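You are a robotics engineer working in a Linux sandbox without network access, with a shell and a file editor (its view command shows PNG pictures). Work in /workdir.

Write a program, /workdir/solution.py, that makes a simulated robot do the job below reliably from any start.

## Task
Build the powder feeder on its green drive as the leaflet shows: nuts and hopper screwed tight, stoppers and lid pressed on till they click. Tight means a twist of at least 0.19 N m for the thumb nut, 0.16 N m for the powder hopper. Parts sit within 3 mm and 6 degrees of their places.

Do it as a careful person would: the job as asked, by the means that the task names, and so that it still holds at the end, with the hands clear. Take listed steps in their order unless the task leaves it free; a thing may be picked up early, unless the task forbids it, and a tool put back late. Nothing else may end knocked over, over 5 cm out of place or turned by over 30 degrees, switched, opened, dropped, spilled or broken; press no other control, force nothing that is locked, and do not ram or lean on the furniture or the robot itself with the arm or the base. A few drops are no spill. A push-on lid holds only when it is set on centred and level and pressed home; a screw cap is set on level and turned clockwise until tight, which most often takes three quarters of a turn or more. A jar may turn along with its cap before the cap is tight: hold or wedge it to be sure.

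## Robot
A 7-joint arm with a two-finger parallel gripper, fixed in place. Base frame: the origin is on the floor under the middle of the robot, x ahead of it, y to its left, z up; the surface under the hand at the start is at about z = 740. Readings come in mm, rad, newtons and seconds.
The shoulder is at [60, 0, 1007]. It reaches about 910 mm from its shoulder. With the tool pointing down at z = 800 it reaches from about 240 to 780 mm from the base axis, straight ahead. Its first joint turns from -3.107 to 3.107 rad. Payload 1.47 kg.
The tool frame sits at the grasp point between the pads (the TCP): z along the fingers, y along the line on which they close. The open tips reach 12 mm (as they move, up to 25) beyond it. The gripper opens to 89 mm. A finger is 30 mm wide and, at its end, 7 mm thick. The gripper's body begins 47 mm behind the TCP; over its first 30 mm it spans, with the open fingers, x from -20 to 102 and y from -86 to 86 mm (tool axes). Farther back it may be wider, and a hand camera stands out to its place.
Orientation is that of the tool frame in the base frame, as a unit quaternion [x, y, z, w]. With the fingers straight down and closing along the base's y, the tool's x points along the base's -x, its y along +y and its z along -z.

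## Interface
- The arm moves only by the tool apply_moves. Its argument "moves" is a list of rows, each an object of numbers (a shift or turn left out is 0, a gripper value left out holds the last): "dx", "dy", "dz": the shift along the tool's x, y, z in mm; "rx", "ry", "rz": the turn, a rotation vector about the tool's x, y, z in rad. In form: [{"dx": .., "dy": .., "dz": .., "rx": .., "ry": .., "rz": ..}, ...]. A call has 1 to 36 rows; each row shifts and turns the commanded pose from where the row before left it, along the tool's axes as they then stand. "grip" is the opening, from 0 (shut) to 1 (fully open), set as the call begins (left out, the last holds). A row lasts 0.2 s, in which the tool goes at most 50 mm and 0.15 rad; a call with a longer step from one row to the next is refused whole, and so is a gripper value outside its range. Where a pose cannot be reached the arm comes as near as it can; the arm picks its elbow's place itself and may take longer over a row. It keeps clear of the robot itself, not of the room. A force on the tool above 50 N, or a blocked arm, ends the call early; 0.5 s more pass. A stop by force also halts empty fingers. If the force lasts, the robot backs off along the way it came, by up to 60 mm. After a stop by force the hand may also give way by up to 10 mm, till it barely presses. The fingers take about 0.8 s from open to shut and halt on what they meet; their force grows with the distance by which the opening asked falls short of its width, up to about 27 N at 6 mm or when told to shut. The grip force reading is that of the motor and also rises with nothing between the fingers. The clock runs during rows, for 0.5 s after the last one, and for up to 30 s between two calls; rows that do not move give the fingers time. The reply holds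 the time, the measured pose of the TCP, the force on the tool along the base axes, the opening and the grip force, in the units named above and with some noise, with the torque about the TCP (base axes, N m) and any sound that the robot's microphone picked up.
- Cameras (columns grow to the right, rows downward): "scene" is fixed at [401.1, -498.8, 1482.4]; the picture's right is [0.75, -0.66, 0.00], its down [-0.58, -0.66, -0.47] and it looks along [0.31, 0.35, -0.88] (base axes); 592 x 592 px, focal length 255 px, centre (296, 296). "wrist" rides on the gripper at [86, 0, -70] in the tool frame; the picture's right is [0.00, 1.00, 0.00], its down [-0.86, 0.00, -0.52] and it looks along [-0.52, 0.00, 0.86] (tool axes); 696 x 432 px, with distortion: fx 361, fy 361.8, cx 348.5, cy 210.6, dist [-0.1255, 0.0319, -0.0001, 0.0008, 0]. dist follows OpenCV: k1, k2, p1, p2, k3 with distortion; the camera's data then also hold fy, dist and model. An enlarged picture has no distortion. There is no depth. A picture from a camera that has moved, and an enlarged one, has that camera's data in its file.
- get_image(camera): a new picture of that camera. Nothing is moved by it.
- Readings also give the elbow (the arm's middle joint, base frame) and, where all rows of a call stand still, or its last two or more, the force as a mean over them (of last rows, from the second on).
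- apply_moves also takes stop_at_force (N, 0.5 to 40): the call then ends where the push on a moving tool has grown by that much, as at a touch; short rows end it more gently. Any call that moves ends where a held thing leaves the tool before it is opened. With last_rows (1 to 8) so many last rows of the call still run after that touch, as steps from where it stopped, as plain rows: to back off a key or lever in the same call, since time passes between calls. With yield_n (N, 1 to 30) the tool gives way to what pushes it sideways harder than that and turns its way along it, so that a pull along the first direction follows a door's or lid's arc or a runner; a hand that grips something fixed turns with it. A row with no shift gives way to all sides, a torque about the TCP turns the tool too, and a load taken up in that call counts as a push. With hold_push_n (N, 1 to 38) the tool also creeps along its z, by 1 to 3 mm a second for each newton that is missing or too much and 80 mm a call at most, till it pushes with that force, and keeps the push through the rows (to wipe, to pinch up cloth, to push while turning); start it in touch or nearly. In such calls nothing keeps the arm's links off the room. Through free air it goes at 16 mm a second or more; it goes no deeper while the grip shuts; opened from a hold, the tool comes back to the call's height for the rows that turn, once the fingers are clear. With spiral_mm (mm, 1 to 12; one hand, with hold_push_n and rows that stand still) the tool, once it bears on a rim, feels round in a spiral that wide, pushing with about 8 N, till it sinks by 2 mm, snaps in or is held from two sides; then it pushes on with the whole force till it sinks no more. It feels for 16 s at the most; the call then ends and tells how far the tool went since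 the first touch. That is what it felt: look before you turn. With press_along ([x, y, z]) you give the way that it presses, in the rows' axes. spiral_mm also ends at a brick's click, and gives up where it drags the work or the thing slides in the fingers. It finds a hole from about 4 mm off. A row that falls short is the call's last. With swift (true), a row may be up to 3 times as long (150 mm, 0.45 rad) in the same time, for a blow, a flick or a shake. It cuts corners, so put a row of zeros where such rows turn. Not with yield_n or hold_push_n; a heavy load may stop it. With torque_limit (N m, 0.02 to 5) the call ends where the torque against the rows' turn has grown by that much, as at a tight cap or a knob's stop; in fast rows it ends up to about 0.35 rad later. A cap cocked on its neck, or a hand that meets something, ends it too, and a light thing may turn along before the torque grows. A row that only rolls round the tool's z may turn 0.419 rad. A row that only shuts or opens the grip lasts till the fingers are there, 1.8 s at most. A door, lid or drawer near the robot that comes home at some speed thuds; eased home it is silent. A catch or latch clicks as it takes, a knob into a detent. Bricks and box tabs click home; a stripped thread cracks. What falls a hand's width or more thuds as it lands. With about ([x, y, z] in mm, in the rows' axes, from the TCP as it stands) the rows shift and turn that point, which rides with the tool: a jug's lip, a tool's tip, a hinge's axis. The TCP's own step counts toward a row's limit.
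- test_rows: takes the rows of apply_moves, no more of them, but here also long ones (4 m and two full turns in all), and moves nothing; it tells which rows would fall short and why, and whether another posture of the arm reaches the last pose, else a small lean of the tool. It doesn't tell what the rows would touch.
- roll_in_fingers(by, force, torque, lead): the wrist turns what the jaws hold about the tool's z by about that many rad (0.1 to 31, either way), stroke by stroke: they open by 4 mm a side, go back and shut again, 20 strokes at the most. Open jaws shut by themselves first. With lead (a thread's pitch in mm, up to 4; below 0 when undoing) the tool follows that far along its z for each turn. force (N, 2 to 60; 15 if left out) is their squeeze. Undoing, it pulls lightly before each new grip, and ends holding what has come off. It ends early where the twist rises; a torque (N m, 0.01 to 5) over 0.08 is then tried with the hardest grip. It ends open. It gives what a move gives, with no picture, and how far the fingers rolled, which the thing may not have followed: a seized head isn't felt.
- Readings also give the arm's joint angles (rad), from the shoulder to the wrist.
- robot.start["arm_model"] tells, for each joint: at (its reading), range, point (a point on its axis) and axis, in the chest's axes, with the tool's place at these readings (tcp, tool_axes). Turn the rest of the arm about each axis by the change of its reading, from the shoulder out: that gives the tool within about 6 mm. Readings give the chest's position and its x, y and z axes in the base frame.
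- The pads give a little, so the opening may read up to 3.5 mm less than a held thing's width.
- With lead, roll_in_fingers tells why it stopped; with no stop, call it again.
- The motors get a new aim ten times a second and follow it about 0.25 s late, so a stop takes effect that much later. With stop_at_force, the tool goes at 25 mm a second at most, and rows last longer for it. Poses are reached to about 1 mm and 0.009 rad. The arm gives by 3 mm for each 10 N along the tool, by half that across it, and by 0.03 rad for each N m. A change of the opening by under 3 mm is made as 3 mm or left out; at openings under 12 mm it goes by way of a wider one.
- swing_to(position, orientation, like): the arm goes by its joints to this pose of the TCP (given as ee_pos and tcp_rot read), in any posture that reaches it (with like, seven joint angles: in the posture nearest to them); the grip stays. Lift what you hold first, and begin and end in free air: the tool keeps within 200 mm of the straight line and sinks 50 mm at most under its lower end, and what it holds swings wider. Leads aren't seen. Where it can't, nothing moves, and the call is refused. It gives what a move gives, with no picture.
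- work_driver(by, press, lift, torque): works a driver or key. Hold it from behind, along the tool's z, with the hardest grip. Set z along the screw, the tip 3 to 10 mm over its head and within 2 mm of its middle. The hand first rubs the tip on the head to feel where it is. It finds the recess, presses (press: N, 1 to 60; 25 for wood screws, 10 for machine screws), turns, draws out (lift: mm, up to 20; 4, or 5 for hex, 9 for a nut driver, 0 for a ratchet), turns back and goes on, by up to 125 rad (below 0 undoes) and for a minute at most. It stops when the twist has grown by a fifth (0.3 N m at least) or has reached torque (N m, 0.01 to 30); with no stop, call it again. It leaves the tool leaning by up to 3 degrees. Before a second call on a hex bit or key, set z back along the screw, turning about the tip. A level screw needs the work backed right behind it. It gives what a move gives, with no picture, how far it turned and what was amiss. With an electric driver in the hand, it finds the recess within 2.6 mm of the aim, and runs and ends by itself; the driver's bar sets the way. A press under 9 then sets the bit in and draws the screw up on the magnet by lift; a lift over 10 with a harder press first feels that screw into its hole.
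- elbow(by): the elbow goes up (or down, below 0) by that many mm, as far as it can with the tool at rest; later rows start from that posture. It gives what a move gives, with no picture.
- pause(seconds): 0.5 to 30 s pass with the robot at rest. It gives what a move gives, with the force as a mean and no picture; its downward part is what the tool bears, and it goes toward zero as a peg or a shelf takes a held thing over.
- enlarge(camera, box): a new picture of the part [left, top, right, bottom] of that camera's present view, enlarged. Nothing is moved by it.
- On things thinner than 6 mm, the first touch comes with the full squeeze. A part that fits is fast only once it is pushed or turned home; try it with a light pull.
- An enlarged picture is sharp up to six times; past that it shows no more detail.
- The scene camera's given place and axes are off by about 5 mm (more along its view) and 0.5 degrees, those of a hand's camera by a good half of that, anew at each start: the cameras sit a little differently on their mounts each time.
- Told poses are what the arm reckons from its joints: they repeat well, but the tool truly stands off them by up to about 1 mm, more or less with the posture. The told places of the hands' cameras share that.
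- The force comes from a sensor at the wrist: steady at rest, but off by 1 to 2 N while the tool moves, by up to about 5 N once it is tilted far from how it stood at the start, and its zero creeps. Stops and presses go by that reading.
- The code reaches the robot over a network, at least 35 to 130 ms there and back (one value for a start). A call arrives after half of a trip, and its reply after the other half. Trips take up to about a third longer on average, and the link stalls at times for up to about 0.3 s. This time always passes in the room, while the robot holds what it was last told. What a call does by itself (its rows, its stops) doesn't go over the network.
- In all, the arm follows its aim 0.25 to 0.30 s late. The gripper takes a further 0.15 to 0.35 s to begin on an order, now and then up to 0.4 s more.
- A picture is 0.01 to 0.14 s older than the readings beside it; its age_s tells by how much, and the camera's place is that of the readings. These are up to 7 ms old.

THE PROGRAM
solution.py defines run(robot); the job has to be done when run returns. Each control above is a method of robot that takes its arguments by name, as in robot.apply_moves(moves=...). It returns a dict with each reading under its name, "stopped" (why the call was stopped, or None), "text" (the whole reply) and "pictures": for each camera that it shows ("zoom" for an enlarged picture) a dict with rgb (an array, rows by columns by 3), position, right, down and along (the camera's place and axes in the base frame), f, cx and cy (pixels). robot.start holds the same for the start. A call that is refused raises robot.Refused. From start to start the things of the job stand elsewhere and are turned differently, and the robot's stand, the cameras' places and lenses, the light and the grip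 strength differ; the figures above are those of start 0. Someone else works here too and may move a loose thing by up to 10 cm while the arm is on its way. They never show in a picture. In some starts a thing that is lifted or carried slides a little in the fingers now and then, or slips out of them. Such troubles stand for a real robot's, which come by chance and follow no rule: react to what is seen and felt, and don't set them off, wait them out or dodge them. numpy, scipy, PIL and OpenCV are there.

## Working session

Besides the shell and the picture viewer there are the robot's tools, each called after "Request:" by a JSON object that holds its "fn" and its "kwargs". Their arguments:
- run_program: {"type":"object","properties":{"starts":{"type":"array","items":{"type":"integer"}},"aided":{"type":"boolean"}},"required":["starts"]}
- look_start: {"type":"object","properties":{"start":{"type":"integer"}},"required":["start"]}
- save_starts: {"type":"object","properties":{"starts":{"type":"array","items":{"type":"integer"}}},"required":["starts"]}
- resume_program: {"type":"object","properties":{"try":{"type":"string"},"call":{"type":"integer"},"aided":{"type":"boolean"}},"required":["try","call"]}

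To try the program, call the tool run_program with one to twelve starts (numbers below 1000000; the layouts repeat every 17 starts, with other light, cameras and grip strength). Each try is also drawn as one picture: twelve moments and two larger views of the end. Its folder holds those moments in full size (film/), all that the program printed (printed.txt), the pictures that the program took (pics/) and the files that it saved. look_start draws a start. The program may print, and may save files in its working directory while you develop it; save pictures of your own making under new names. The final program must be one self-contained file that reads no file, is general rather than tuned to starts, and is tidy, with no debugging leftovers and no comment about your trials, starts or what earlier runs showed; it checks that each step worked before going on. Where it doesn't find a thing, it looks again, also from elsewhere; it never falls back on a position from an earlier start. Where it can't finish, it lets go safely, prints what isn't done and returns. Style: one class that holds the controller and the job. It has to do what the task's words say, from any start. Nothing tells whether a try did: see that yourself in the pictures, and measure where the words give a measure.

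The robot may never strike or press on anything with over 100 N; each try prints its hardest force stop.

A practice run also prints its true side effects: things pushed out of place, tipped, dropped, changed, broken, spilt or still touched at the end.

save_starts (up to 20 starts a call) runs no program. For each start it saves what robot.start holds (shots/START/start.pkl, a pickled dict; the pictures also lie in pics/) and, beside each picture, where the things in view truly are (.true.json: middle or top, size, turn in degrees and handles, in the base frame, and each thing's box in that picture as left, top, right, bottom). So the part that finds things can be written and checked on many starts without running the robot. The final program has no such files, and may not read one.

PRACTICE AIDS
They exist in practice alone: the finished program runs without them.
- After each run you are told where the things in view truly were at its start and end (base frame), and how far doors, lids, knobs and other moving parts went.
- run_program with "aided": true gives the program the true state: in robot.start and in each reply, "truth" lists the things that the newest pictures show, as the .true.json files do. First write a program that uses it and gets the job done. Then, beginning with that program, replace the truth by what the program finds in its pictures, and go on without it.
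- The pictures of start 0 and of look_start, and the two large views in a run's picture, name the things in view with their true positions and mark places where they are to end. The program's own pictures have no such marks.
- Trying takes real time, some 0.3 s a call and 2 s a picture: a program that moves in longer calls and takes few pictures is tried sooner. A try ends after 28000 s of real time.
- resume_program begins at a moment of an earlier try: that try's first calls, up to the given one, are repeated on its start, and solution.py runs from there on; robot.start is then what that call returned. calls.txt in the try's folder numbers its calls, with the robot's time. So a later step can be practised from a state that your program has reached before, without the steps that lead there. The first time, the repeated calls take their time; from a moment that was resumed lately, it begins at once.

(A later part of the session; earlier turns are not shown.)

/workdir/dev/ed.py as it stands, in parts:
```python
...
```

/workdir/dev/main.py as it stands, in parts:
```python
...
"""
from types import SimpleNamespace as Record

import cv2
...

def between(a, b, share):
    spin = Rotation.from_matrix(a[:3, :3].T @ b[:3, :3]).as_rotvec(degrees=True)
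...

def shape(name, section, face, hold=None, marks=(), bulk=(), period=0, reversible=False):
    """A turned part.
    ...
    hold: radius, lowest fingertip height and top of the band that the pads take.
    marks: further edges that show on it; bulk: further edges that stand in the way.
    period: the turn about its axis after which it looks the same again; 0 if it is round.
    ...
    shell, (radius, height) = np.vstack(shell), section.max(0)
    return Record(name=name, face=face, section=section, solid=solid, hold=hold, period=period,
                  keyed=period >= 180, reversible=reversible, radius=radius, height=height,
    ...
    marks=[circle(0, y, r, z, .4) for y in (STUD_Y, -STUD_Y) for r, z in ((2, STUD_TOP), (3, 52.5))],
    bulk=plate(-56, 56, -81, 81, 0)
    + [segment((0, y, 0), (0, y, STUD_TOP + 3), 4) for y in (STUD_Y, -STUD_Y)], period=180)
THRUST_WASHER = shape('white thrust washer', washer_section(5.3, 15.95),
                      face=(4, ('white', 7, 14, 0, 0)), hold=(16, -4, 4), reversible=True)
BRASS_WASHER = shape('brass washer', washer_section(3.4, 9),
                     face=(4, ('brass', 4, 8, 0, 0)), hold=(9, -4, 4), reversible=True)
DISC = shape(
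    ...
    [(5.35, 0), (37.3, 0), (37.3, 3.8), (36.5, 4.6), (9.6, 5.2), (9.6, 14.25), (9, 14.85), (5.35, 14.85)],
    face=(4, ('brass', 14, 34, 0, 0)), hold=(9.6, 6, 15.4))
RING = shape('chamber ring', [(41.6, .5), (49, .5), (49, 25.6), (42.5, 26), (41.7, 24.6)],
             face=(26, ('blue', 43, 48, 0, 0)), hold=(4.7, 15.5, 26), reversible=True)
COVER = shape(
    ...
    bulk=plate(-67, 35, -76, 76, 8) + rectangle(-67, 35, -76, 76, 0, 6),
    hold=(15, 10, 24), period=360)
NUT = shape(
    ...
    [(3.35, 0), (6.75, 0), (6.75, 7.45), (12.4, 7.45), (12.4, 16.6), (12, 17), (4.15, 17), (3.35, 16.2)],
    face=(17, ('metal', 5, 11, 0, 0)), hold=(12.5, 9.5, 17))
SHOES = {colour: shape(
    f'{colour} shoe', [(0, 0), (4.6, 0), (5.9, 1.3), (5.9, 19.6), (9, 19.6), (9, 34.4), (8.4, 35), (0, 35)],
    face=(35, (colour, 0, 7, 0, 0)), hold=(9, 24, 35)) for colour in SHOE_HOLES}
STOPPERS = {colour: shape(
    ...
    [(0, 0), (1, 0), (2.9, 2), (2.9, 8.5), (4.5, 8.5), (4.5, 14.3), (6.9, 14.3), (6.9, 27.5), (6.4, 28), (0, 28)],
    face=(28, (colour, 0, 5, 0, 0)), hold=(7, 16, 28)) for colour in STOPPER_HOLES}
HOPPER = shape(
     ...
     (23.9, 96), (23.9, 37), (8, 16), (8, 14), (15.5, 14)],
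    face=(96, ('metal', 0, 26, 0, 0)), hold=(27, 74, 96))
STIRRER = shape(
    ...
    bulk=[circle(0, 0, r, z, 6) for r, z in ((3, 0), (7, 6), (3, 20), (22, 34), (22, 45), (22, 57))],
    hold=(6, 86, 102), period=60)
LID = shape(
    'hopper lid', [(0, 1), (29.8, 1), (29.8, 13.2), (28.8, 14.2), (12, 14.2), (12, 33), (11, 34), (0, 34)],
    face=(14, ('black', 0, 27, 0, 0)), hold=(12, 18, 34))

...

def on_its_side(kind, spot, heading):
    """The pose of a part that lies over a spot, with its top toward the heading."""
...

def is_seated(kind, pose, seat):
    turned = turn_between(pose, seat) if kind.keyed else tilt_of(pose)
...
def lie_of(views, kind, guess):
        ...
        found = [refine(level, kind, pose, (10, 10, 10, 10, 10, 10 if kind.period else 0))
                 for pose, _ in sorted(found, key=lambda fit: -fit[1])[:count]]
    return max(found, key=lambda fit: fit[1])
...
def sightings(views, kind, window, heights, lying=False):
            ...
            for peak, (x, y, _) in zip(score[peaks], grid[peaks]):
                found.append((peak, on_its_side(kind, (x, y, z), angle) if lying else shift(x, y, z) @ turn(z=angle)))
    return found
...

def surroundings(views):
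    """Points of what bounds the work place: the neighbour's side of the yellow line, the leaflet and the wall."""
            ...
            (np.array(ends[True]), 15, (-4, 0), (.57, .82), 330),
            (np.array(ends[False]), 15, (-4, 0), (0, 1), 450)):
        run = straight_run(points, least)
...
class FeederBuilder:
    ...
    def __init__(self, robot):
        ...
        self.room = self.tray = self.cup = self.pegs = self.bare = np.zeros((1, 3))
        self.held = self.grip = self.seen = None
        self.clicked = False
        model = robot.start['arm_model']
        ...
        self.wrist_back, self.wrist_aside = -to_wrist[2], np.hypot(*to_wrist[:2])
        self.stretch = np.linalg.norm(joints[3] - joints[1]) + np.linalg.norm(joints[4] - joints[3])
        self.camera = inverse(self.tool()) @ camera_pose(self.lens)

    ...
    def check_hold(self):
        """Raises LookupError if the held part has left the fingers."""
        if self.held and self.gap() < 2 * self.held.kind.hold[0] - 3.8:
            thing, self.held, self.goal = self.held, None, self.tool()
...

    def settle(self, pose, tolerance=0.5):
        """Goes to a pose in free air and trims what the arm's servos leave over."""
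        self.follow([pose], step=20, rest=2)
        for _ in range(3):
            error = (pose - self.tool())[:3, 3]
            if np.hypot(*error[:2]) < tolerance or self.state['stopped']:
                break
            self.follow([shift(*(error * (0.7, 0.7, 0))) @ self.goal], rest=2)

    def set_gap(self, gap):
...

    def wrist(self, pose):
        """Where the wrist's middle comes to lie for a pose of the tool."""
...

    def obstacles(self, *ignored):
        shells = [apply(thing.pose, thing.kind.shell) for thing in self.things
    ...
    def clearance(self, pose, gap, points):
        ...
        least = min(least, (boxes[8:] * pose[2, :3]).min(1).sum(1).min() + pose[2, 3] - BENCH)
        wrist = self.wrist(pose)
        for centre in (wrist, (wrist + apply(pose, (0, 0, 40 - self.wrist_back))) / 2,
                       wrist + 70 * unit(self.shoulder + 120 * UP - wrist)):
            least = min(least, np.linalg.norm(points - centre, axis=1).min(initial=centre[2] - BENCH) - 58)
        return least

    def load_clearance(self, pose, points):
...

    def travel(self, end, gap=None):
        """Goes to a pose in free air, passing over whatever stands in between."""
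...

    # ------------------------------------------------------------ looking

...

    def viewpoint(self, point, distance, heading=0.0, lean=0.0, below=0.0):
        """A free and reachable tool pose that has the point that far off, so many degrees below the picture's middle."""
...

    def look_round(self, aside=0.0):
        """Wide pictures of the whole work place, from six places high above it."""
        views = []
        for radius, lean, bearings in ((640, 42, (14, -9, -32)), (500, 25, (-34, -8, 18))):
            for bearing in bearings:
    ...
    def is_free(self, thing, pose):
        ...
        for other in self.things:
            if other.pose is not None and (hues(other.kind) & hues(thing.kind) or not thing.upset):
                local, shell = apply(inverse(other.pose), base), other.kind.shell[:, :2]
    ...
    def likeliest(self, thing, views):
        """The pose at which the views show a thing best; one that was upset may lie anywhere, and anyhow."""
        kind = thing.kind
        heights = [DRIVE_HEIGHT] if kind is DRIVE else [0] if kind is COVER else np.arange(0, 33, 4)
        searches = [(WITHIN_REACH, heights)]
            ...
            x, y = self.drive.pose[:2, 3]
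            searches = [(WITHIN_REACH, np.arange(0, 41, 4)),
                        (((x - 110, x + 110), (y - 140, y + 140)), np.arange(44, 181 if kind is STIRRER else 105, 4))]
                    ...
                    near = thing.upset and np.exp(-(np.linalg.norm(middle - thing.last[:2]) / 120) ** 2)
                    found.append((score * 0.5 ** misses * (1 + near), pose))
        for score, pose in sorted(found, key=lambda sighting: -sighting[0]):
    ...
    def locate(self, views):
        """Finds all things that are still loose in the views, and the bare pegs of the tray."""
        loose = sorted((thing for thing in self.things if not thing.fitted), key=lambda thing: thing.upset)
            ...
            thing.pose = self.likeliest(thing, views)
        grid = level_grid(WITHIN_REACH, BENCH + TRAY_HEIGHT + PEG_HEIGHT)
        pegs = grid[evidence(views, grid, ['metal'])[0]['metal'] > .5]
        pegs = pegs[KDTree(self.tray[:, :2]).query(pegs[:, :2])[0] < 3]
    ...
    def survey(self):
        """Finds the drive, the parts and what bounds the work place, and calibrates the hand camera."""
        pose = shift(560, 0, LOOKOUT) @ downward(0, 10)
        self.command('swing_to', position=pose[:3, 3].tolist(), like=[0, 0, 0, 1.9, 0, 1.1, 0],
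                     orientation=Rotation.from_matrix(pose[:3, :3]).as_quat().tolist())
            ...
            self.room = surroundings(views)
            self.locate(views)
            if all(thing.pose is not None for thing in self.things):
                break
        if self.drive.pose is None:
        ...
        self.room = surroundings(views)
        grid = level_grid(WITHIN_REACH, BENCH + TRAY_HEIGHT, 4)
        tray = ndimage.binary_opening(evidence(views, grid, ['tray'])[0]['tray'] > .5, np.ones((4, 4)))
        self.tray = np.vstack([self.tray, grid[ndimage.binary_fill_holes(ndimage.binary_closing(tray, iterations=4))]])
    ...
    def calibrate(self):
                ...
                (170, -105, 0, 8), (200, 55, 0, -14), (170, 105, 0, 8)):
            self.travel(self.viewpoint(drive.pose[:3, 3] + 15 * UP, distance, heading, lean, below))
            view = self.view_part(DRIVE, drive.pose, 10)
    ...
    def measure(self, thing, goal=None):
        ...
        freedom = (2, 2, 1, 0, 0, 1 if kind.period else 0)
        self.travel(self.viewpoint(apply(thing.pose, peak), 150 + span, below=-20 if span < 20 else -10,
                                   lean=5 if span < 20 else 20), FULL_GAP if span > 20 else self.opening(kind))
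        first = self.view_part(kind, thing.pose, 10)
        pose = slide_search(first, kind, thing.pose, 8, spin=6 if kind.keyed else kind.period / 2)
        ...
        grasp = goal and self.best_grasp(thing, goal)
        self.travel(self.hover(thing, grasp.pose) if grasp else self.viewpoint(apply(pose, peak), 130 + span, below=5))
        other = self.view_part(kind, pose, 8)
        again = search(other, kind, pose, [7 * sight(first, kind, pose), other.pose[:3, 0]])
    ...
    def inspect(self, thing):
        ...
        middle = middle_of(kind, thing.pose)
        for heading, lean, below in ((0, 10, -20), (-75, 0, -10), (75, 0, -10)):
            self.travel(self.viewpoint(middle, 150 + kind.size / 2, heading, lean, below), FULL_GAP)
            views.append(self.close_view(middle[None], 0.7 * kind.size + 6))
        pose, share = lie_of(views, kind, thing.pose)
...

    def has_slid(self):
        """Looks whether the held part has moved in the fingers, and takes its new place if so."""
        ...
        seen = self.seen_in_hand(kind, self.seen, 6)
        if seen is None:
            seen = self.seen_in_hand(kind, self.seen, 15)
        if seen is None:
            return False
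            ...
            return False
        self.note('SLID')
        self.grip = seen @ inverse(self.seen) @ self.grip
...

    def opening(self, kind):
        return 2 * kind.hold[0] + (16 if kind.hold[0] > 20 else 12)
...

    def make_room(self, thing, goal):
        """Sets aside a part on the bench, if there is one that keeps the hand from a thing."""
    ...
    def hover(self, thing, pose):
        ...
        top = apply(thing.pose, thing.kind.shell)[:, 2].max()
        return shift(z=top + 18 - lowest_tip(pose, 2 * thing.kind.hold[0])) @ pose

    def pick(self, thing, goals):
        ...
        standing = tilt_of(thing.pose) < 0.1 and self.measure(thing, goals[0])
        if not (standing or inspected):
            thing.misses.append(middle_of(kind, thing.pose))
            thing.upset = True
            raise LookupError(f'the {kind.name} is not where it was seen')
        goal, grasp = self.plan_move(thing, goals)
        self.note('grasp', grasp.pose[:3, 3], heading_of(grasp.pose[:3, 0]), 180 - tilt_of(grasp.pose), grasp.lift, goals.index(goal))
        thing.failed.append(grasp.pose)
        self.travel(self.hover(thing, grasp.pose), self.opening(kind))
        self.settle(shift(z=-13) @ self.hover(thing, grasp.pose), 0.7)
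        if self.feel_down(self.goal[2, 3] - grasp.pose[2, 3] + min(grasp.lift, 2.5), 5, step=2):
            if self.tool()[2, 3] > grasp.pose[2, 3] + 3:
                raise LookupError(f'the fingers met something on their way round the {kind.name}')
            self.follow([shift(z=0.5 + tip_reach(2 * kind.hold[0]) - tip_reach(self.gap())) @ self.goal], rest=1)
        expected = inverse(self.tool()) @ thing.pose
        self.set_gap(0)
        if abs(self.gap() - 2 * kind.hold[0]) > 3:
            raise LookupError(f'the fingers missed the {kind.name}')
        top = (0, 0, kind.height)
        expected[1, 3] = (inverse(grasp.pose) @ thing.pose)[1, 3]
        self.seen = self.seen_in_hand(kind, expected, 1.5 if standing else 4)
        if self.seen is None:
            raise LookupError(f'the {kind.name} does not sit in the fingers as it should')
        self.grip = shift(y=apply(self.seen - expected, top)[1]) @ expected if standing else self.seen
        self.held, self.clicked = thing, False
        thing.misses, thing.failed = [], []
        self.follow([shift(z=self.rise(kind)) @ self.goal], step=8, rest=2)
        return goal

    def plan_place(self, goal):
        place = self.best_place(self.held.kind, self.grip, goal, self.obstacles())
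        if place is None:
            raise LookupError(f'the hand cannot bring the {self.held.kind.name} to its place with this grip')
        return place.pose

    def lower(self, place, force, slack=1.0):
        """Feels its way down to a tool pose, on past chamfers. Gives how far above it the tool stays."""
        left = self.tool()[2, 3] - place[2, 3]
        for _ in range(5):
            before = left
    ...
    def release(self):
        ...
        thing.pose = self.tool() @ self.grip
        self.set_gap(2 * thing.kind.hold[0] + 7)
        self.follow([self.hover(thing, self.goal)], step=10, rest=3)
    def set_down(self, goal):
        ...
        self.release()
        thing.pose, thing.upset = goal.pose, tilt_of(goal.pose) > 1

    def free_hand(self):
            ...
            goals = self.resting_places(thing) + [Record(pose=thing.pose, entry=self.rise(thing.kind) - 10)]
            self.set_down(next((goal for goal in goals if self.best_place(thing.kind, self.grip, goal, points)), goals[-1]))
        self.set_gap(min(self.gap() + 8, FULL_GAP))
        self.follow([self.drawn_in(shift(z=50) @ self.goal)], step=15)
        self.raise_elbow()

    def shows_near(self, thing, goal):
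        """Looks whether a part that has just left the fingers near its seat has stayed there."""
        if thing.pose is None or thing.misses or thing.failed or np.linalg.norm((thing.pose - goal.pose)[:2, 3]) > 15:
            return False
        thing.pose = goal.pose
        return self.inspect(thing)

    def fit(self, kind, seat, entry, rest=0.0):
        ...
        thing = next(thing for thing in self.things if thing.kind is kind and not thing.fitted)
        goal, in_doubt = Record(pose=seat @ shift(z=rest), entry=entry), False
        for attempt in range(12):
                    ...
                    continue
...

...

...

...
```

```bash
cd /workdir && cat > /tmp/e.py <<'E'
from ed import Ed
e=Ed()
e.rep("from types import SimpleNamespace as Record\n","from itertools import product\nfrom types import SimpleNamespace as Record\n")
# ---- holds
e.between("def shape(name, section","    marks: further edges",'''def band(radius, low, top, endwise=False):
    """Where the pads take a part: across a band of that radius, or else by the band's two ends."""
    return Record(radius=radius, low=low, top=top, endwise=endwise, width=top - low if endwise else 2 * radius)


def shape(name, section, face, holds=(), marks=(), bulk=(), period=0, reversible=False):
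    """A turned part.

    section: the (radius, height) corners of its cross-section.
    face: the height of its telling level face, then its coloured rings (colour, radii, x, y).
    holds: the band by which it is fitted, then any by which it can be shifted when that is out of reach.
''')
e.rep("solid=solid, hold=hold, period","solid=solid, holds=holds, period")
e.rep("hold=(16, -4, 4), reversible","holds=[band(16, -4, 4)], reversible")
e.rep("hold=(9, -4, 4), reversible","holds=[band(9, -4, 4)], reversible")
e.rep("hold=(9.6, 6, 15.4))","holds=[band(9.6, 6, 15.4), band(37.3, -4, 4)])")
e.rep("hold=(4.7, 15.5, 26)","holds=[band(4.7, 15.5, 26)]")
e.rep("hold=(15, 10, 24)","holds=[band(15, 10, 24)]")
e.rep("hold=(12.5, 9.5, 17))","holds=[band(12.5, 9.5, 17), band(12.5, 0, 17, endwise=True)])")
e.rep("hold=(9, 24, 35)) for colour in SHOE_HOLES}","holds=[band(9, 24, 35), band(9, 0, 35, endwise=True)])\n    for colour in SHOE_HOLES}")
e.rep("hold=(7, 16, 28)) for colour in STOPPER_HOLES}","holds=[band(7, 16, 28), band(7, 0, 28, endwise=True)])\n    for colour in STOPPER_HOLES}")
e.rep("hold=(27, 74, 96))","holds=[band(27, 74, 96), band(27, 38, 60)])")
e.rep("hold=(6, 86, 102)","holds=[band(6, 86, 102)]")
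e.rep("hold=(12, 18, 34))","holds=[band(12, 18, 34), band(29.8, 1, 14)])")
e.rep("""    bulk=plate(-56, 56, -81, 81, 0)
""","""    bulk=plate(-56, 56, -81, 81, 0) + plate(-12, 12, -103, 103, 8 - DRIVE_HEIGHT)
""")
e.between("def on_its_side","def is_seated",'''def lying_at(kind, spot, heading, tilt=90.0):
    """The pose of a part that rests on a spot, with its top tilted toward the heading."""
    pose = turn(z=heading) @ turn(y=tilt) @ shift(z=-kind.height / 2)
    return shift(*spot) @ shift(z=-apply(pose, kind.shell)[:, 2].min()) @ pose


''')
e.rep("found.append((peak, on_its_side(kind, (x, y, z), angle) if lying else shift(x, y, z) @ turn(z=angle)))",
      "spot = x, y, max(z, BENCH)\n                found.append((peak, lying_at(kind, spot, angle) if lying else shift(*spot) @ turn(z=angle)))")
e.rep("""                 for pose, _ in sorted(found, key=lambda fit: -fit[1])[:count]]""",
      """                 for pose, _ in sorted(found, key=lambda fit: -fit[1])[:count] + [(guess, 0)]]""")
e.rep("(0, 1), 450)):","(0, 1), 700)):")
e.rep("""def surroundings(views):""",'''def tray_top(views):
    """Points all over the top of the parts tray."""
    grid = level_grid(WITHIN_REACH, BENCH + TRAY_HEIGHT, 4)
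    shown = ndimage.binary_opening(evidence(views, grid, ['tray'])[0]['tray'] > .5, np.ones((4, 4)))
    patches, count = ndimage.label(ndimage.binary_dilation(shown, iterations=4))
    mask = np.zeros(shown.shape, np.uint8)
    if count:
        cells = np.argwhere(shown & (patches == np.bincount(patches[shown]).argmax()))[:, ::-1]
        cv2.fillConvexPoly(mask, np.round(cv2.boxPoints(cv2.minAreaRect(cells.astype(np.float32)))).astype(np.int32), 1)
    return np.vstack([grid[mask > 0], np.zeros((1, 3))])


def surroundings(views):''')
# ---- controller
e.rep("        self.held = self.grip = self.seen = None\n","        self.held = self.hold = self.grip = self.seen = None\n")
e.rep("""        self.stretch = np.linalg.norm(joints[3] - joints[1]) + np.linalg.norm(joints[4] - joints[3])
""","""        self.upper_arm, self.forearm = np.linalg.norm(joints[3:5] - joints[[1, 3]], axis=1)
        self.crook = np.radians(angle_between(joints[4] - joints[3], model['axis'][4]))
""")
e.rep("self.gap() < 2 * self.held.kind.hold[0] - 3.8","self.gap() < self.hold.width - 3.8")
e.rep("""        self.follow([pose], step=20, rest=2)
        for _ in range(3):
            error = (pose - self.tool())[:3, 3]
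            if np.hypot(*error[:2]) < tolerance or self.state['stopped']:
                break
            self.follow([shift(*(error * (0.7, 0.7, 0))) @ self.goal], rest=2)
""","""        self.go([pose], step=20, rest=2)
        for _ in range(3):
            error = (pose - self.tool())[:3, 3]
            if np.hypot(*error[:2]) < tolerance:
                break
            self.follow([shift(*(error * (0.7, 0.7, 0))) @ self.goal], rest=2)
""")
e.rep('''    def settle(self, pose''','''    def go(self, poses, **options):
        """Follows the poses through free air, and raises LookupError if the tool stays short of the last."""
        if not self.follow(poses, **options) and (
                self.state['stopped'] or np.linalg.norm((self.tool() - poses[-1])[:3, 3]) > 4):
            raise LookupError('the arm did not get through')

    def settle(self, pose''')
e.between("    def wrist(self, pose):","    def obstacles(",'''    def posture(self, pose):
        """How the arm stands, with its elbow up, at a pose of the tool."""
        axis, back = pose[:3, 2], pose[:3, 3] - self.wrist_back * pose[:3, 2]
        along = back - self.shoulder
        for _ in range(4):
            aside = unit(along - (along @ axis) * axis)
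            wrist = back - self.wrist_aside * aside
            span = wrist - self.shoulder
            reach = np.sqrt(span @ span)
            corner = (self.forearm ** 2 + reach ** 2 - self.upper_arm ** 2) / (2 * self.forearm * reach)
            pitch = np.arcsin(span[2] / reach) - np.arccos(min(corner, 1)) - self.crook
            level = unit(span * (1, 1, 0))
            along = np.cos(pitch) * level + np.sin(pitch) * UP
        downturn = axis @ (np.sin(pitch) * level - np.cos(pitch) * UP)
        return Record(wrist=wrist, along=along, stretched=reach > self.upper_arm + self.forearm - 9,
                      folded=along @ axis > 0.95 or downturn < -0.1, wound=aside @ pose[:3, 0] < -0.92)

    def reaches(self, pose):
        """Tells whether the arm takes a pose with room to spare in all its joints."""
        arm = self.posture(pose)
        return not (arm.stretched or arm.folded or arm.wound)

    def eased(self, pose):
        """The pose, drawn toward the shoulder and righted as far as the arm demands."""
        inward = unit((self.shoulder - pose[:3, 3]) * (1, 1, 0))
        for _ in range(100):
            arm = self.posture(pose)
            if arm.stretched:
                pose = shift(*(3 * inward)) @ pose
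            elif arm.folded:
                pose = pose @ turn(*(2 * unit(np.cross(UP, inward @ pose[:3, :3]))))
            else:
                break
        return pose

''')
e.between("        wrist = self.wrist(pose)\n        for centre","        return least\n",'''        arm = self.posture(pose)
        for centre in ((arm.wrist + apply(pose, (0, 0, 40 - self.wrist_back))) / 2,
                       *(arm.wrist - back * arm.along for back in (0, 70, 140))):
            offsets = points - centre
            least = min(least, np.sqrt(np.einsum('ij,ij->i', offsets, offsets).min(initial=1e6)) - 58,
                        centre[2] - BENCH - 58)
''')
e.between("    def travel(self, end","    # ------------------------------------------------------------ looking",'''    def route(self, start, end, gap):
        """The lowest free way from straight over one pose to straight over another.

        Where the hand has no room to turn, the way bends toward the middle of the bench.
        """
        points = self.obstacles()
        margin = min(12, *(self.clearance(self.eased(shift(z=200) @ pose), width, points) - 2
                           for pose, width in ((start, self.gap()), (start, gap), (end, gap))))

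        def is_clear(pose, width):
            return self.clearance(pose, width, points) > max(margin, 0) and self.load_clearance(pose, points) > 12

        for pull in (0, 0.3, 0.6):
            stops = [start, *(shift(y=-pull * pose[1, 3]) @ pose for pose in (start, end)), end]
            level = [pose for a, b in zip(stops, stops[1:]) for pose in self.crossing(a, b)]
            for height in np.arange(min(start[2, 3], end[2, 3]), LOOKOUT + 100, 12):
                way = []
                for pose in level:
                    way.append(self.eased(shift(z=max(height - pose[2, 3], 0)) @ pose))
                    if not is_clear(way[-1], gap):
                        break
                else:
                    if all(is_clear(way[0], width) for width in np.linspace(self.gap(), gap, 3)):
                        return way
        raise LookupError('there is no free way for the hand')

    def travel(self, end, gap=None):
        """Goes to a pose in free air, passing over whatever stands in between, with the fingers set to the gap."""
        self.raise_elbow()
        self.goal = between(self.goal, self.tool(), 0.35)
        way = self.route(self.goal, end, self.gap() if gap is None else gap)
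        if gap is not None and abs(gap - self.gap()) > 2:
            self.go(way[:1])
            self.set_gap(gap)
        self.go(way + [end], step=45 if self.held is None else 25, rest=3)

    def raise_elbow(self):
        if abs(self.state['joint angles'][2]) > 0.45:
            self.command('elbow', by=150)
            self.goal = self.tool()

    def swing_home(self):
        """Takes the usual posture, high over the middle of the bench."""
        self.command('swing_to', position=HOME[:3, 3].tolist(), like=[0, 0, 0, 1.9, 0, 1.1, 0],
                     orientation=Rotation.from_matrix(HOME[:3, :3]).as_quat().tolist())
        self.goal = self.tool()

''')
e.rep("""    def raise_elbow(self):
        if abs(self.state['joint angles'][2]) > 0.45:
            self.command('elbow', by=150)
            self.goal = self.tool()

    def screw""","    def screw")
e.rep("""def between(a, b, share):""","""HOME = shift(560, 0, LOOKOUT) @ downward(0, 10)


def between(a, b, share):""")
e.between("    def viewpoint(self","    def look_round",'''    def viewpoint(self, point, distance, gap=FULL_GAP, heading=0.0, lean=0.0, below=0.0, aside=0.0):
        """A free tool pose that has the point that far off, so many degrees below and beside the picture's middle."""
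        points, ray = self.obstacles(), self.camera @ turn(x=-below) @ turn(y=aside)
        offsets = points[np.linalg.norm(points - point, axis=1) > 60] - point

        def screening(pose):
            line = unit(apply(pose, self.camera[:3, 3]) - point)
            return 40 * ((offsets @ line > 0) & (np.linalg.norm(np.cross(offsets, line), axis=1) < 10)).any()

        options = [(extra / 2 + abs(swing) + abs(tilt - lean),
                    shift(*point) @ downward(self.bearing(point) + heading + swing, tilt)
                    @ shift(*-apply(ray, (0, 0, distance + extra))))
                   for extra, swing, tilt in product((0, 20, 45, 80, 130, 190), (0, -25, 25, -55, 55, -90, 90),
                                                     np.arange(lean % 4 - 16, 60, 4))]
        best = self.cheapest(options, gap, points, least=15, sequel=screening)
        if best is None:
            raise LookupError('there is no room to look from')
        return best.pose

''')
e.rep("            if other.pose is not None and (hues(other.kind)","            if other is not thing and other.pose is not None and (hues(other.kind)")
e.rep("searches = [(WITHIN_REACH, np.arange(0, 41, 4)),","searches = [(WITHIN_REACH, np.arange(-4 * min(kind.face[0] // 8, 5), 41, 4)),")
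e.rep("score * 0.5 ** misses","score * 0.3 ** misses")
e.rep('''        """Finds all things that are still loose in the views, and the bare pegs of the tray."""''',
      '''        """Finds all things that are still loose in the views, and the tray with its bare pegs."""''')
e.rep("""        grid = level_grid(WITHIN_REACH, BENCH + TRAY_HEIGHT + PEG_HEIGHT)
""","""        self.tray = tray_top(views)
        grid = level_grid(WITHIN_REACH, BENCH + TRAY_HEIGHT + PEG_HEIGHT)
""")
e.between("        pose = shift(560, 0, LOOKOUT) @ downward(0, 10)\n        self.command('swing_to'","        views = []\n        for aside","        self.swing_home()\n")
e.between("        grid = level_grid(WITHIN_REACH, BENCH + TRAY_HEIGHT, 4)\n        tray =","        self.locate(views)\n        for thing in self.things:\n            if thing.kind is STIRRER","")
e.rep("self.viewpoint(drive.pose[:3, 3] + 15 * UP, distance, heading, lean, below))","self.viewpoint(drive.pose[:3, 3] + 15 * UP, distance, FULL_GAP, heading, lean, below))")
e.rep("""        self.travel(self.viewpoint(apply(thing.pose, peak), 150 + span, below=-20 if span < 20 else -10,
                                   lean=5 if span < 20 else 20), FULL_GAP if span > 20 else self.opening(kind))
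""","""        gap, lean, below = (self.opening(thing, kind.holds[0]), 5, -20) if span < 20 else (FULL_GAP, 20, -10)
        self.travel(self.viewpoint(apply(thing.pose, peak), 150 + span, gap, lean=lean, below=below), gap)
""")
e.rep("""        self.travel(self.hover(thing, grasp.pose) if grasp else self.viewpoint(apply(pose, peak), 130 + span, below=5))
""","""        if grasp and self.clearance(self.hover(thing, grasp.pose), gap, self.obstacles(thing)) > 6:
            self.travel(self.hover(thing, grasp.pose))
        else:
            self.travel(self.viewpoint(apply(pose, peak), 130 + span, gap, below=8))
""")
e.rep("""        for heading, lean, below in ((0, 10, -20), (-75, 0, -10), (75, 0, -10)):
            self.travel(self.viewpoint(middle, 150 + kind.size / 2, heading, lean, below), FULL_GAP)
""","""        for below, aside in ((-16, -24), (-16, 24), (4, 0)):
            self.travel(self.viewpoint(middle, 140 + kind.size, below=below, aside=aside), FULL_GAP)
""")
# ---- grasping
e.between("    def opening(self, kind):","    def make_room(",'''    def opening(self, thing, hold):
        return hold.width + (9 if thing.upset else 16 if hold.width > 40 else 12)

    def grasps(self, thing, hold):
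        """Tool poses that take a part by a hold, each with its cost."""
        kind, axis = thing.kind, thing.pose[:3, 2]
        middle = apply(thing.pose, (0, 0, (hold.low + hold.top) / 2))
        depth = abs(axis[2]) * (hold.top - hold.low) / 2 + np.hypot(*axis[:2]) * min(hold.radius + 2, 14)
        for heading in range(-130, 131, 10):
            toward = self.bearing(middle) + heading
            closing = downward(toward)[:3, 1]
            wanted = unit((closing @ axis) * axis if hold.endwise else closing - (closing @ axis) * axis)
            if closing @ wanted < 0.994:
                continue
            square = shift(*middle) @ turn(*np.degrees(np.cross(closing, wanted)))
            for lean, offset in [(lean, 0) for lean in range(-48, 67, 6)] + [(0, x) for x in (-11, -6, 6, 11)]:
                across = 0.85 * FINGER_HALF_WIDTH * np.clip(lean / 40, -1, 1)
                height = (FINGER_HALF_WIDTH - abs(across)) * abs(np.sin(np.radians(lean))) - depth
                hand = square @ shift(z=height) @ downward(toward, lean)
                cost = ((abs(lean) + angle_between(hand[:3, 2], -axis)) / 2 + 5 * (lean < 0) + abs(heading) / 15
                        + 4 * abs(offset) + 30 * kind.keyed * abs(closing @ thing.pose[:3, 1])
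                        + 40 * sum(turn_between(hand, failed) < 20 for failed in thing.failed))
                for side in (-44.0, 44.0) if kind is RING else (0,):
                    yield cost, hand @ shift(across + offset, side, -tip_reach(hold.width))

    def cheapest(self, options, gap, points, rise=0.0, lift=0.0, price=0.0, least=1.0, sequel=lambda pose: 0.0):
        """The best of some (cost, pose) options that clears the points by the least room, or None.

        The arm has to reach the pose and that much rise over it. The fingertips may stand just over
        what lies beneath them, and the pose may be lifted for that, at a price for each mm. The
        sequel tells what else a pose will cost.
        """
        best, ahead = Record(pose=None, cost=np.inf), shift(z=tip_reach(gap - 14) - tip_reach(gap))
        for cost, pose in sorted(options, key=lambda option: option[0]):
            if cost >= best.cost:
                break
            if not (self.reaches(pose) and self.reaches(shift(z=rise) @ pose)):
                continue
            near = points[np.linalg.norm(points - apply(pose, (0, 0, -170)), axis=1) < 350]
            afar = np.linalg.norm((near - apply(pose, (0, 0, tip_reach(gap))))[:, :2], axis=1) > gap / 2 + 35
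            for height in np.arange(0, lift + 0.1, 1.5):
                lifted = shift(z=height) @ pose
                floor = lowest_tip(lifted @ ahead, gap) - 0.5
                if floor < BENCH or cost + price * height >= best.cost:
                    continue
                room = self.clearance(lifted @ ahead, gap, near[afar | (near[:, 2] > floor)])
                total = cost + price * height + 3 * max(10 - room, 0) + 20 * max(3 - room, 0)
                if room > least and total < best.cost:
                    total += sequel(lifted)
                    if total < best.cost:
                        best = Record(pose=lifted, cost=total, lift=height)
                if room < least - (lift - height):
                    break
        return None if best.pose is None else best

    def best_place(self, kind, hold, grip, goal, points):
        """The best tool pose that brings a part to its goal, or as near over it as the fingertips allow."""
        options = []
        for angle in (0,) if kind.keyed else range(0, 360, 10):
            pose = goal.pose @ turn(z=angle) @ inverse(grip)
            heading = wrap(heading_of(pose[:3, 1]) + 90 - self.bearing(pose[:3, 3]))
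            if abs(heading) < 150 and pose[2, 2] < -0.34 and abs(pose[2, 1]) < 0.35:
                options.append((abs(heading) / 10 + turn_between(pose, self.goal) / 12 + 50 * abs(pose[2, 1]), pose))
        return self.cheapest(options, hold.width + 7, points, goal.entry + 20, goal.entry / 2, 25)

    def best_grasp(self, thing, goal, *ignored, spare=False):
        """The best grasp of a part, by its usual hold or its spare one, that also serves to bring it to the goal."""
        kind, others = thing.kind, self.obstacles(thing, *ignored)
        hold, slant = kind.holds[-spare], np.hypot(*thing.pose[:2, 2])

        def placing(pose):
            place = self.best_place(kind, hold, inverse(pose) @ thing.pose, goal, others)
            return np.inf if place is None else slant * place.cost

        lift = np.interp(slant, (0, 1), (min(hold.top - hold.low - 2, 8), min(hold.radius - 2.5, 9)))
        options = [(cost, pose) for cost, pose in self.grasps(thing, hold)
                   if abs(angle_between(-pose[:3, 2], thing.pose[:3, 2]) - tilt_of(goal.pose)) < 70]
        grasp = self.cheapest(options, self.opening(thing, hold), self.obstacles(*ignored), self.rise(kind),
                              lift, 8, sequel=placing)
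        return grasp and Record(**vars(grasp), hold=hold, goal=goal)

    def resting_places(self, thing):
        """Goals for a part on the bare bench, well away from everything: upright, on its side or as it is."""
        kind, tilt = thing.kind, tilt_of(thing.pose)
        reach = np.linalg.norm((self.bare - self.shoulder)[:, :2], axis=1)
        room = KDTree(self.obstacles(thing)[:, :2]).query(self.bare[:, :2])[0]
        way = np.linalg.norm(self.bare - thing.pose[:3, 3], axis=1)
        spot = self.bare[np.argmax(np.minimum(room, 150) - np.abs(reach - 450) / 2 - way / 10)]
        poses = [shift(*spot) @ turn(z=heading_of(self.drive.pose[:3, 0]))] if kind.stands else []
        tilts = ([90] if kind.lies else [78] if tilt > 100 else []) + [tilt] * int(10 < tilt < 80 or tilt > 100)
        poses += [lying_at(kind, spot, self.bearing(spot) + away, tilt)
                  for tilt, away in product(tilts, (90, -90, 50, -50, 130, -130))]
        return [Record(pose=pose, entry=12, aside=True) for pose in poses]

    def plan_move(self, thing, goals):
        """The grasp that brings a part to the first of the goals to which it can be brought."""
        for goal, spare in product(goals, (False, True)):
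            if not spare or goal.aside and len(thing.kind.holds) > 1:
                grasp = self.best_grasp(thing, goal, spare=spare)
                if grasp:
                    return grasp
        raise LookupError(f'there is no way to take the {thing.kind.name}')

''')
e.rep("lowest_tip(pose, 2 * thing.kind.hold[0])) @ pose","lowest_tip(pose, thing.kind.holds[0].width)) @ pose")
e.between("        goal, grasp = self.plan_move(thing, goals)","    def lower(self",'''        grasp = self.plan_move(thing, goals)
        width, top = grasp.hold.width, (0, 0, kind.height)
        self.note('grasp', grasp.pose[:3, 3], heading_of(grasp.pose[:3, 0]), 180 - tilt_of(grasp.pose), grasp.lift, width, grasp.cost, tilt_of(grasp.goal.pose), grasp.goal.aside)
        thing.failed.append(grasp.pose)
        self.travel(self.hover(thing, grasp.pose), self.opening(thing, grasp.hold))
        self.settle(shift(z=-13) @ self.hover(thing, grasp.pose), 0.7)
        if self.feel_down(self.goal[2, 3] - grasp.pose[2, 3] + min(grasp.lift, 2.5), 5, step=2):
            if self.tool()[2, 3] > grasp.pose[2, 3] + 3:
                raise LookupError(f'the fingers met something on their way round the {kind.name}')
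            self.follow([shift(z=0.5 + tip_reach(width) - tip_reach(self.gap())) @ self.goal], rest=1)
        expected = inverse(self.tool()) @ thing.pose
        self.set_gap(0)
        if abs(self.gap() - width) > 3:
            raise LookupError(f'the fingers missed the {kind.name}')
        expected[1, 3] = (inverse(grasp.pose) @ thing.pose)[1, 3]
        self.seen = self.seen_in_hand(kind, expected, 1.5 if standing else 4)
        if self.seen is None:
            raise LookupError(f'the {kind.name} does not sit in the fingers as it should')
        if standing or self.slide(kind, expected, self.seen) < 1.5:
            self.grip = shift(y=apply(self.seen - expected, top)[1]) @ expected
        else:
            self.grip = self.seen
        self.held, self.hold, self.clicked = thing, grasp.hold, False
        thing.misses, thing.failed = [], []
        self.follow([shift(z=self.rise(kind)) @ self.goal], step=8, rest=2)
        return grasp.goal

    def plan_place(self, goal):
        place = self.best_place(self.held.kind, self.hold, self.grip, goal, self.obstacles())
        if place is None:
            raise LookupError(f'the hand cannot bring the {self.held.kind.name} to its place with this grip')
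        return place.pose

''')
e.rep("""        if not (standing or inspected):
""","""        if not (standing or inspected) or thing.upset and not self.is_free(thing, thing.pose):
""")
e.rep('''    def has_slid(self):''','''    def slide(self, kind, before, after):
        """How far a part has moved between two poses in the tool frame, as far as the camera can tell."""
        slides = apply(after - before, kind.shell)
        ray = unit(apply(after, (0, 0, kind.height)) - self.camera[:3, 3])
        return np.linalg.norm(slides - 0.7 * np.outer(slides @ ray, ray), axis=1).mean()

    def has_slid(self):''')
e.between("        if seen is None:\n            return False\n        slides","        self.note('SLID')","""        if seen is None or self.slide(kind, self.seen, seen) < 0.5:
            return False
""")
e.rep("self.set_gap(2 * thing.kind.hold[0] + 7)","self.set_gap(self.hold.width + 7)")
e.rep("thing.pose, thing.upset = goal.pose, tilt_of(goal.pose) > 1","thing.pose, thing.upset = goal.pose, thing.upset or tilt_of(goal.pose) > 1")
e.between("            self.set_down(next((goal","    def shows_near",'''            self.set_down(next((goal for goal in goals
                                if self.best_place(thing.kind, self.hold, self.grip, goal, points)), goals[-1]))
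        self.set_gap(min(self.gap() + 8, FULL_GAP))
        self.follow([self.eased(shift(z=50) @ self.goal)], step=15)
        self.raise_elbow()
        roll, _, twist, bend = self.state['joint angles'][2:6]
        if abs(roll) > 1.2 or abs(twist) > 2.2 or bend < 0:
            raised = self.eased(shift(z=LOOKOUT - self.goal[2, 3]) @ self.goal)
            self.follow([raised, shift(*(HOME - raised)[:3, 3]) @ raised], step=25)
            self.swing_home()

''')
e.rep("Record(pose=seat @ shift(z=rest), entry=entry), False","Record(pose=seat @ shift(z=rest), entry=entry, aside=False), False")
e.rep("                if reached is not goal:\n","                if reached.aside:\n")
e.between("        kind = thing.kind\n        pose = (shift(*apply(thing.pose, (0, 0, kind.hold[1] - 3)))","            self.feel_down(above, 8",'''        hold = thing.kind.holds[0]
        pose = (shift(*apply(thing.pose, (0, 0, hold.low - 3))) @ downward(self.bearing(thing.pose[:3, 3]))
                @ shift(z=-tip_reach(hold.width)))
        if np.linalg.norm((pose - self.tool())[:3, 3]) > 8:
            above = hold.top - hold.low + 15
            self.travel(shift(z=above) @ pose, hold.width + 14)
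''')
e.rep("kind.height - kind.hold[1] + 20","kind.height - kind.holds[0].low + 20")
e.rep("self.travel(shift(520, 0, LOOKOUT) @ downward(0, 10), FULL_GAP)","self.travel(HOME, FULL_GAP)")
e.save()
E
dev/py /tmp/e.py; grep -n "hold\[\|\.hold\b\|drawn_in\|slack\|on_its_side\|opening(" dev/main.py
```

```text
668:    shown = ndimage.binary_opening(evidence(views, grid, ['tray'])[0]['tray'] > .5, np.ones((4, 4)))
686:    patches, _ = ndimage.label(ndimage.binary_opening(bench > .4, np.ones((3, 3))))
720:        self.held = self.hold = self.grip = self.seen = None
747:        if self.held and self.gap() < self.hold.width - 3.8:
1111:        gap, lean, below = (self.opening(thing, kind.holds[0]), 5, -20) if span < 20 else (FULL_GAP, 20, -10)
1202:    def opening(self, thing, hold):
1279:        grasp = self.cheapest(options, self.opening(thing, hold), self.obstacles(*ignored), self.rise(kind),
1337:        width, top = grasp.hold.width, (0, 0, kind.height)
1340:        self.travel(self.hover(thing, grasp.pose), self.opening(thing, grasp.hold))
1358:        self.held, self.hold, self.clicked = thing, grasp.hold, False
1364:        place = self.best_place(self.held.kind, self.hold, self.grip, goal, self.obstacles())
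1369:    def lower(self, place, force, slack=1.0):
1376:            if not touched or left < slack or before - left < 0.7:
1409:        self.set_gap(self.hold.width + 7)
1430:                                if self.best_place(thing.kind, self.hold, self.grip, goal, points)), goals[-1]))
```

```bash
cd /workdir && grep -h -B1 "MISHAP.*slipped" runs/02[34]_*/log.txt | cut -c1-420; echo; grep -c "out of reach" runs/024_*/log.txt runs/026_*/log.txt; grep -h "out of reach" runs/024_*/log.txt runs/026_*/log.txt | cut -c1-500 | head -5; grep -h "out of reach" runs/027_*/log.txt | cut -c1-600 | head -4
```

```text
  #342  {'moves': 23} t 882.8 [661.3 -96.7 937.2] F [ 0.5 -0.1 -0.3] Mz 0.01 gap 0.0 q3/7 -0.09 -0.1 stopped in row 20: the held thing left the tool; the commanded pose is now the measured one
MISHAP the powder hopper slipped out of the fingers
--
  #94  {'moves': 15} t 190.4 [667.4 -80.3 882.9] F [0.  0.2 1. ] Mz 0.01 gap 0.0 q3/7 -0.78 1.11 mean force: [0.59, 0.3, 1.0] | stopped in row 14: the held thing left the tool; the commanded pose is now the measured one
MISHAP the chamber cover slipped out of the fingers
--
  #154  {'moves': 19} t 289.8 [668.  113.1 888.6] F [ 0.1 -0.4 -0.4] Mz -0.01 gap 0.0 q3/7 -0.34 -0.11 heard: thud | stopped in row 7: the held thing left the tool; the commanded pose is now the measured one
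MISHAP the thumb nut slipped out of the fingers

runs/024_start127/log.txt:0
runs/024_start128/log.txt:0
runs/024_start129/log.txt:0
runs/024_start130/log.txt:0
runs/024_start131/log.txt:0
runs/024_start132/log.txt:0
runs/024_start133/log.txt:0
runs/024_start134/log.txt:0
runs/026_start135/log.txt:0
runs/026_start136/log.txt:0
runs/026_start137/log.txt:0
runs/026_start140/log.txt:0
  #47 elbow {'by': 150} t 122.7 [650.1 -79.3 927.8] F [-0.3  0.4  0.3] Mz -0.01 gap 8.0 q3/7 -0.53 0.09 out of reach, approached as far as the arm can: row 1
  #90 elbow {'by': 150} t 261.9 [649.2 -79.7 942.4] F [0.3 0.  1. ] Mz -0.01 gap 8.0 q3/7 -0.58 -0.13 out of reach, approached as far as the arm can: row 1
  #137 elbow {'by': 150} t 363.9 [ 629.2 -117.4  939.1] F [-0.1  0.5  0.6] Mz 0.01 gap 8.0 q3/7 -0.18 0.24 out of reach, approached as far as the arm can: row 1
  #447 elbow {'by': 150} t 1063.3 [654.8  14.7 978.5] F [0.2 0.6 1.1] Mz 0.01 gap 8.0 q3/7 0.16 0.03 out of reach, approached as far as the arm can: row 1 | stops so far: 6, the hardest at 74 N
```

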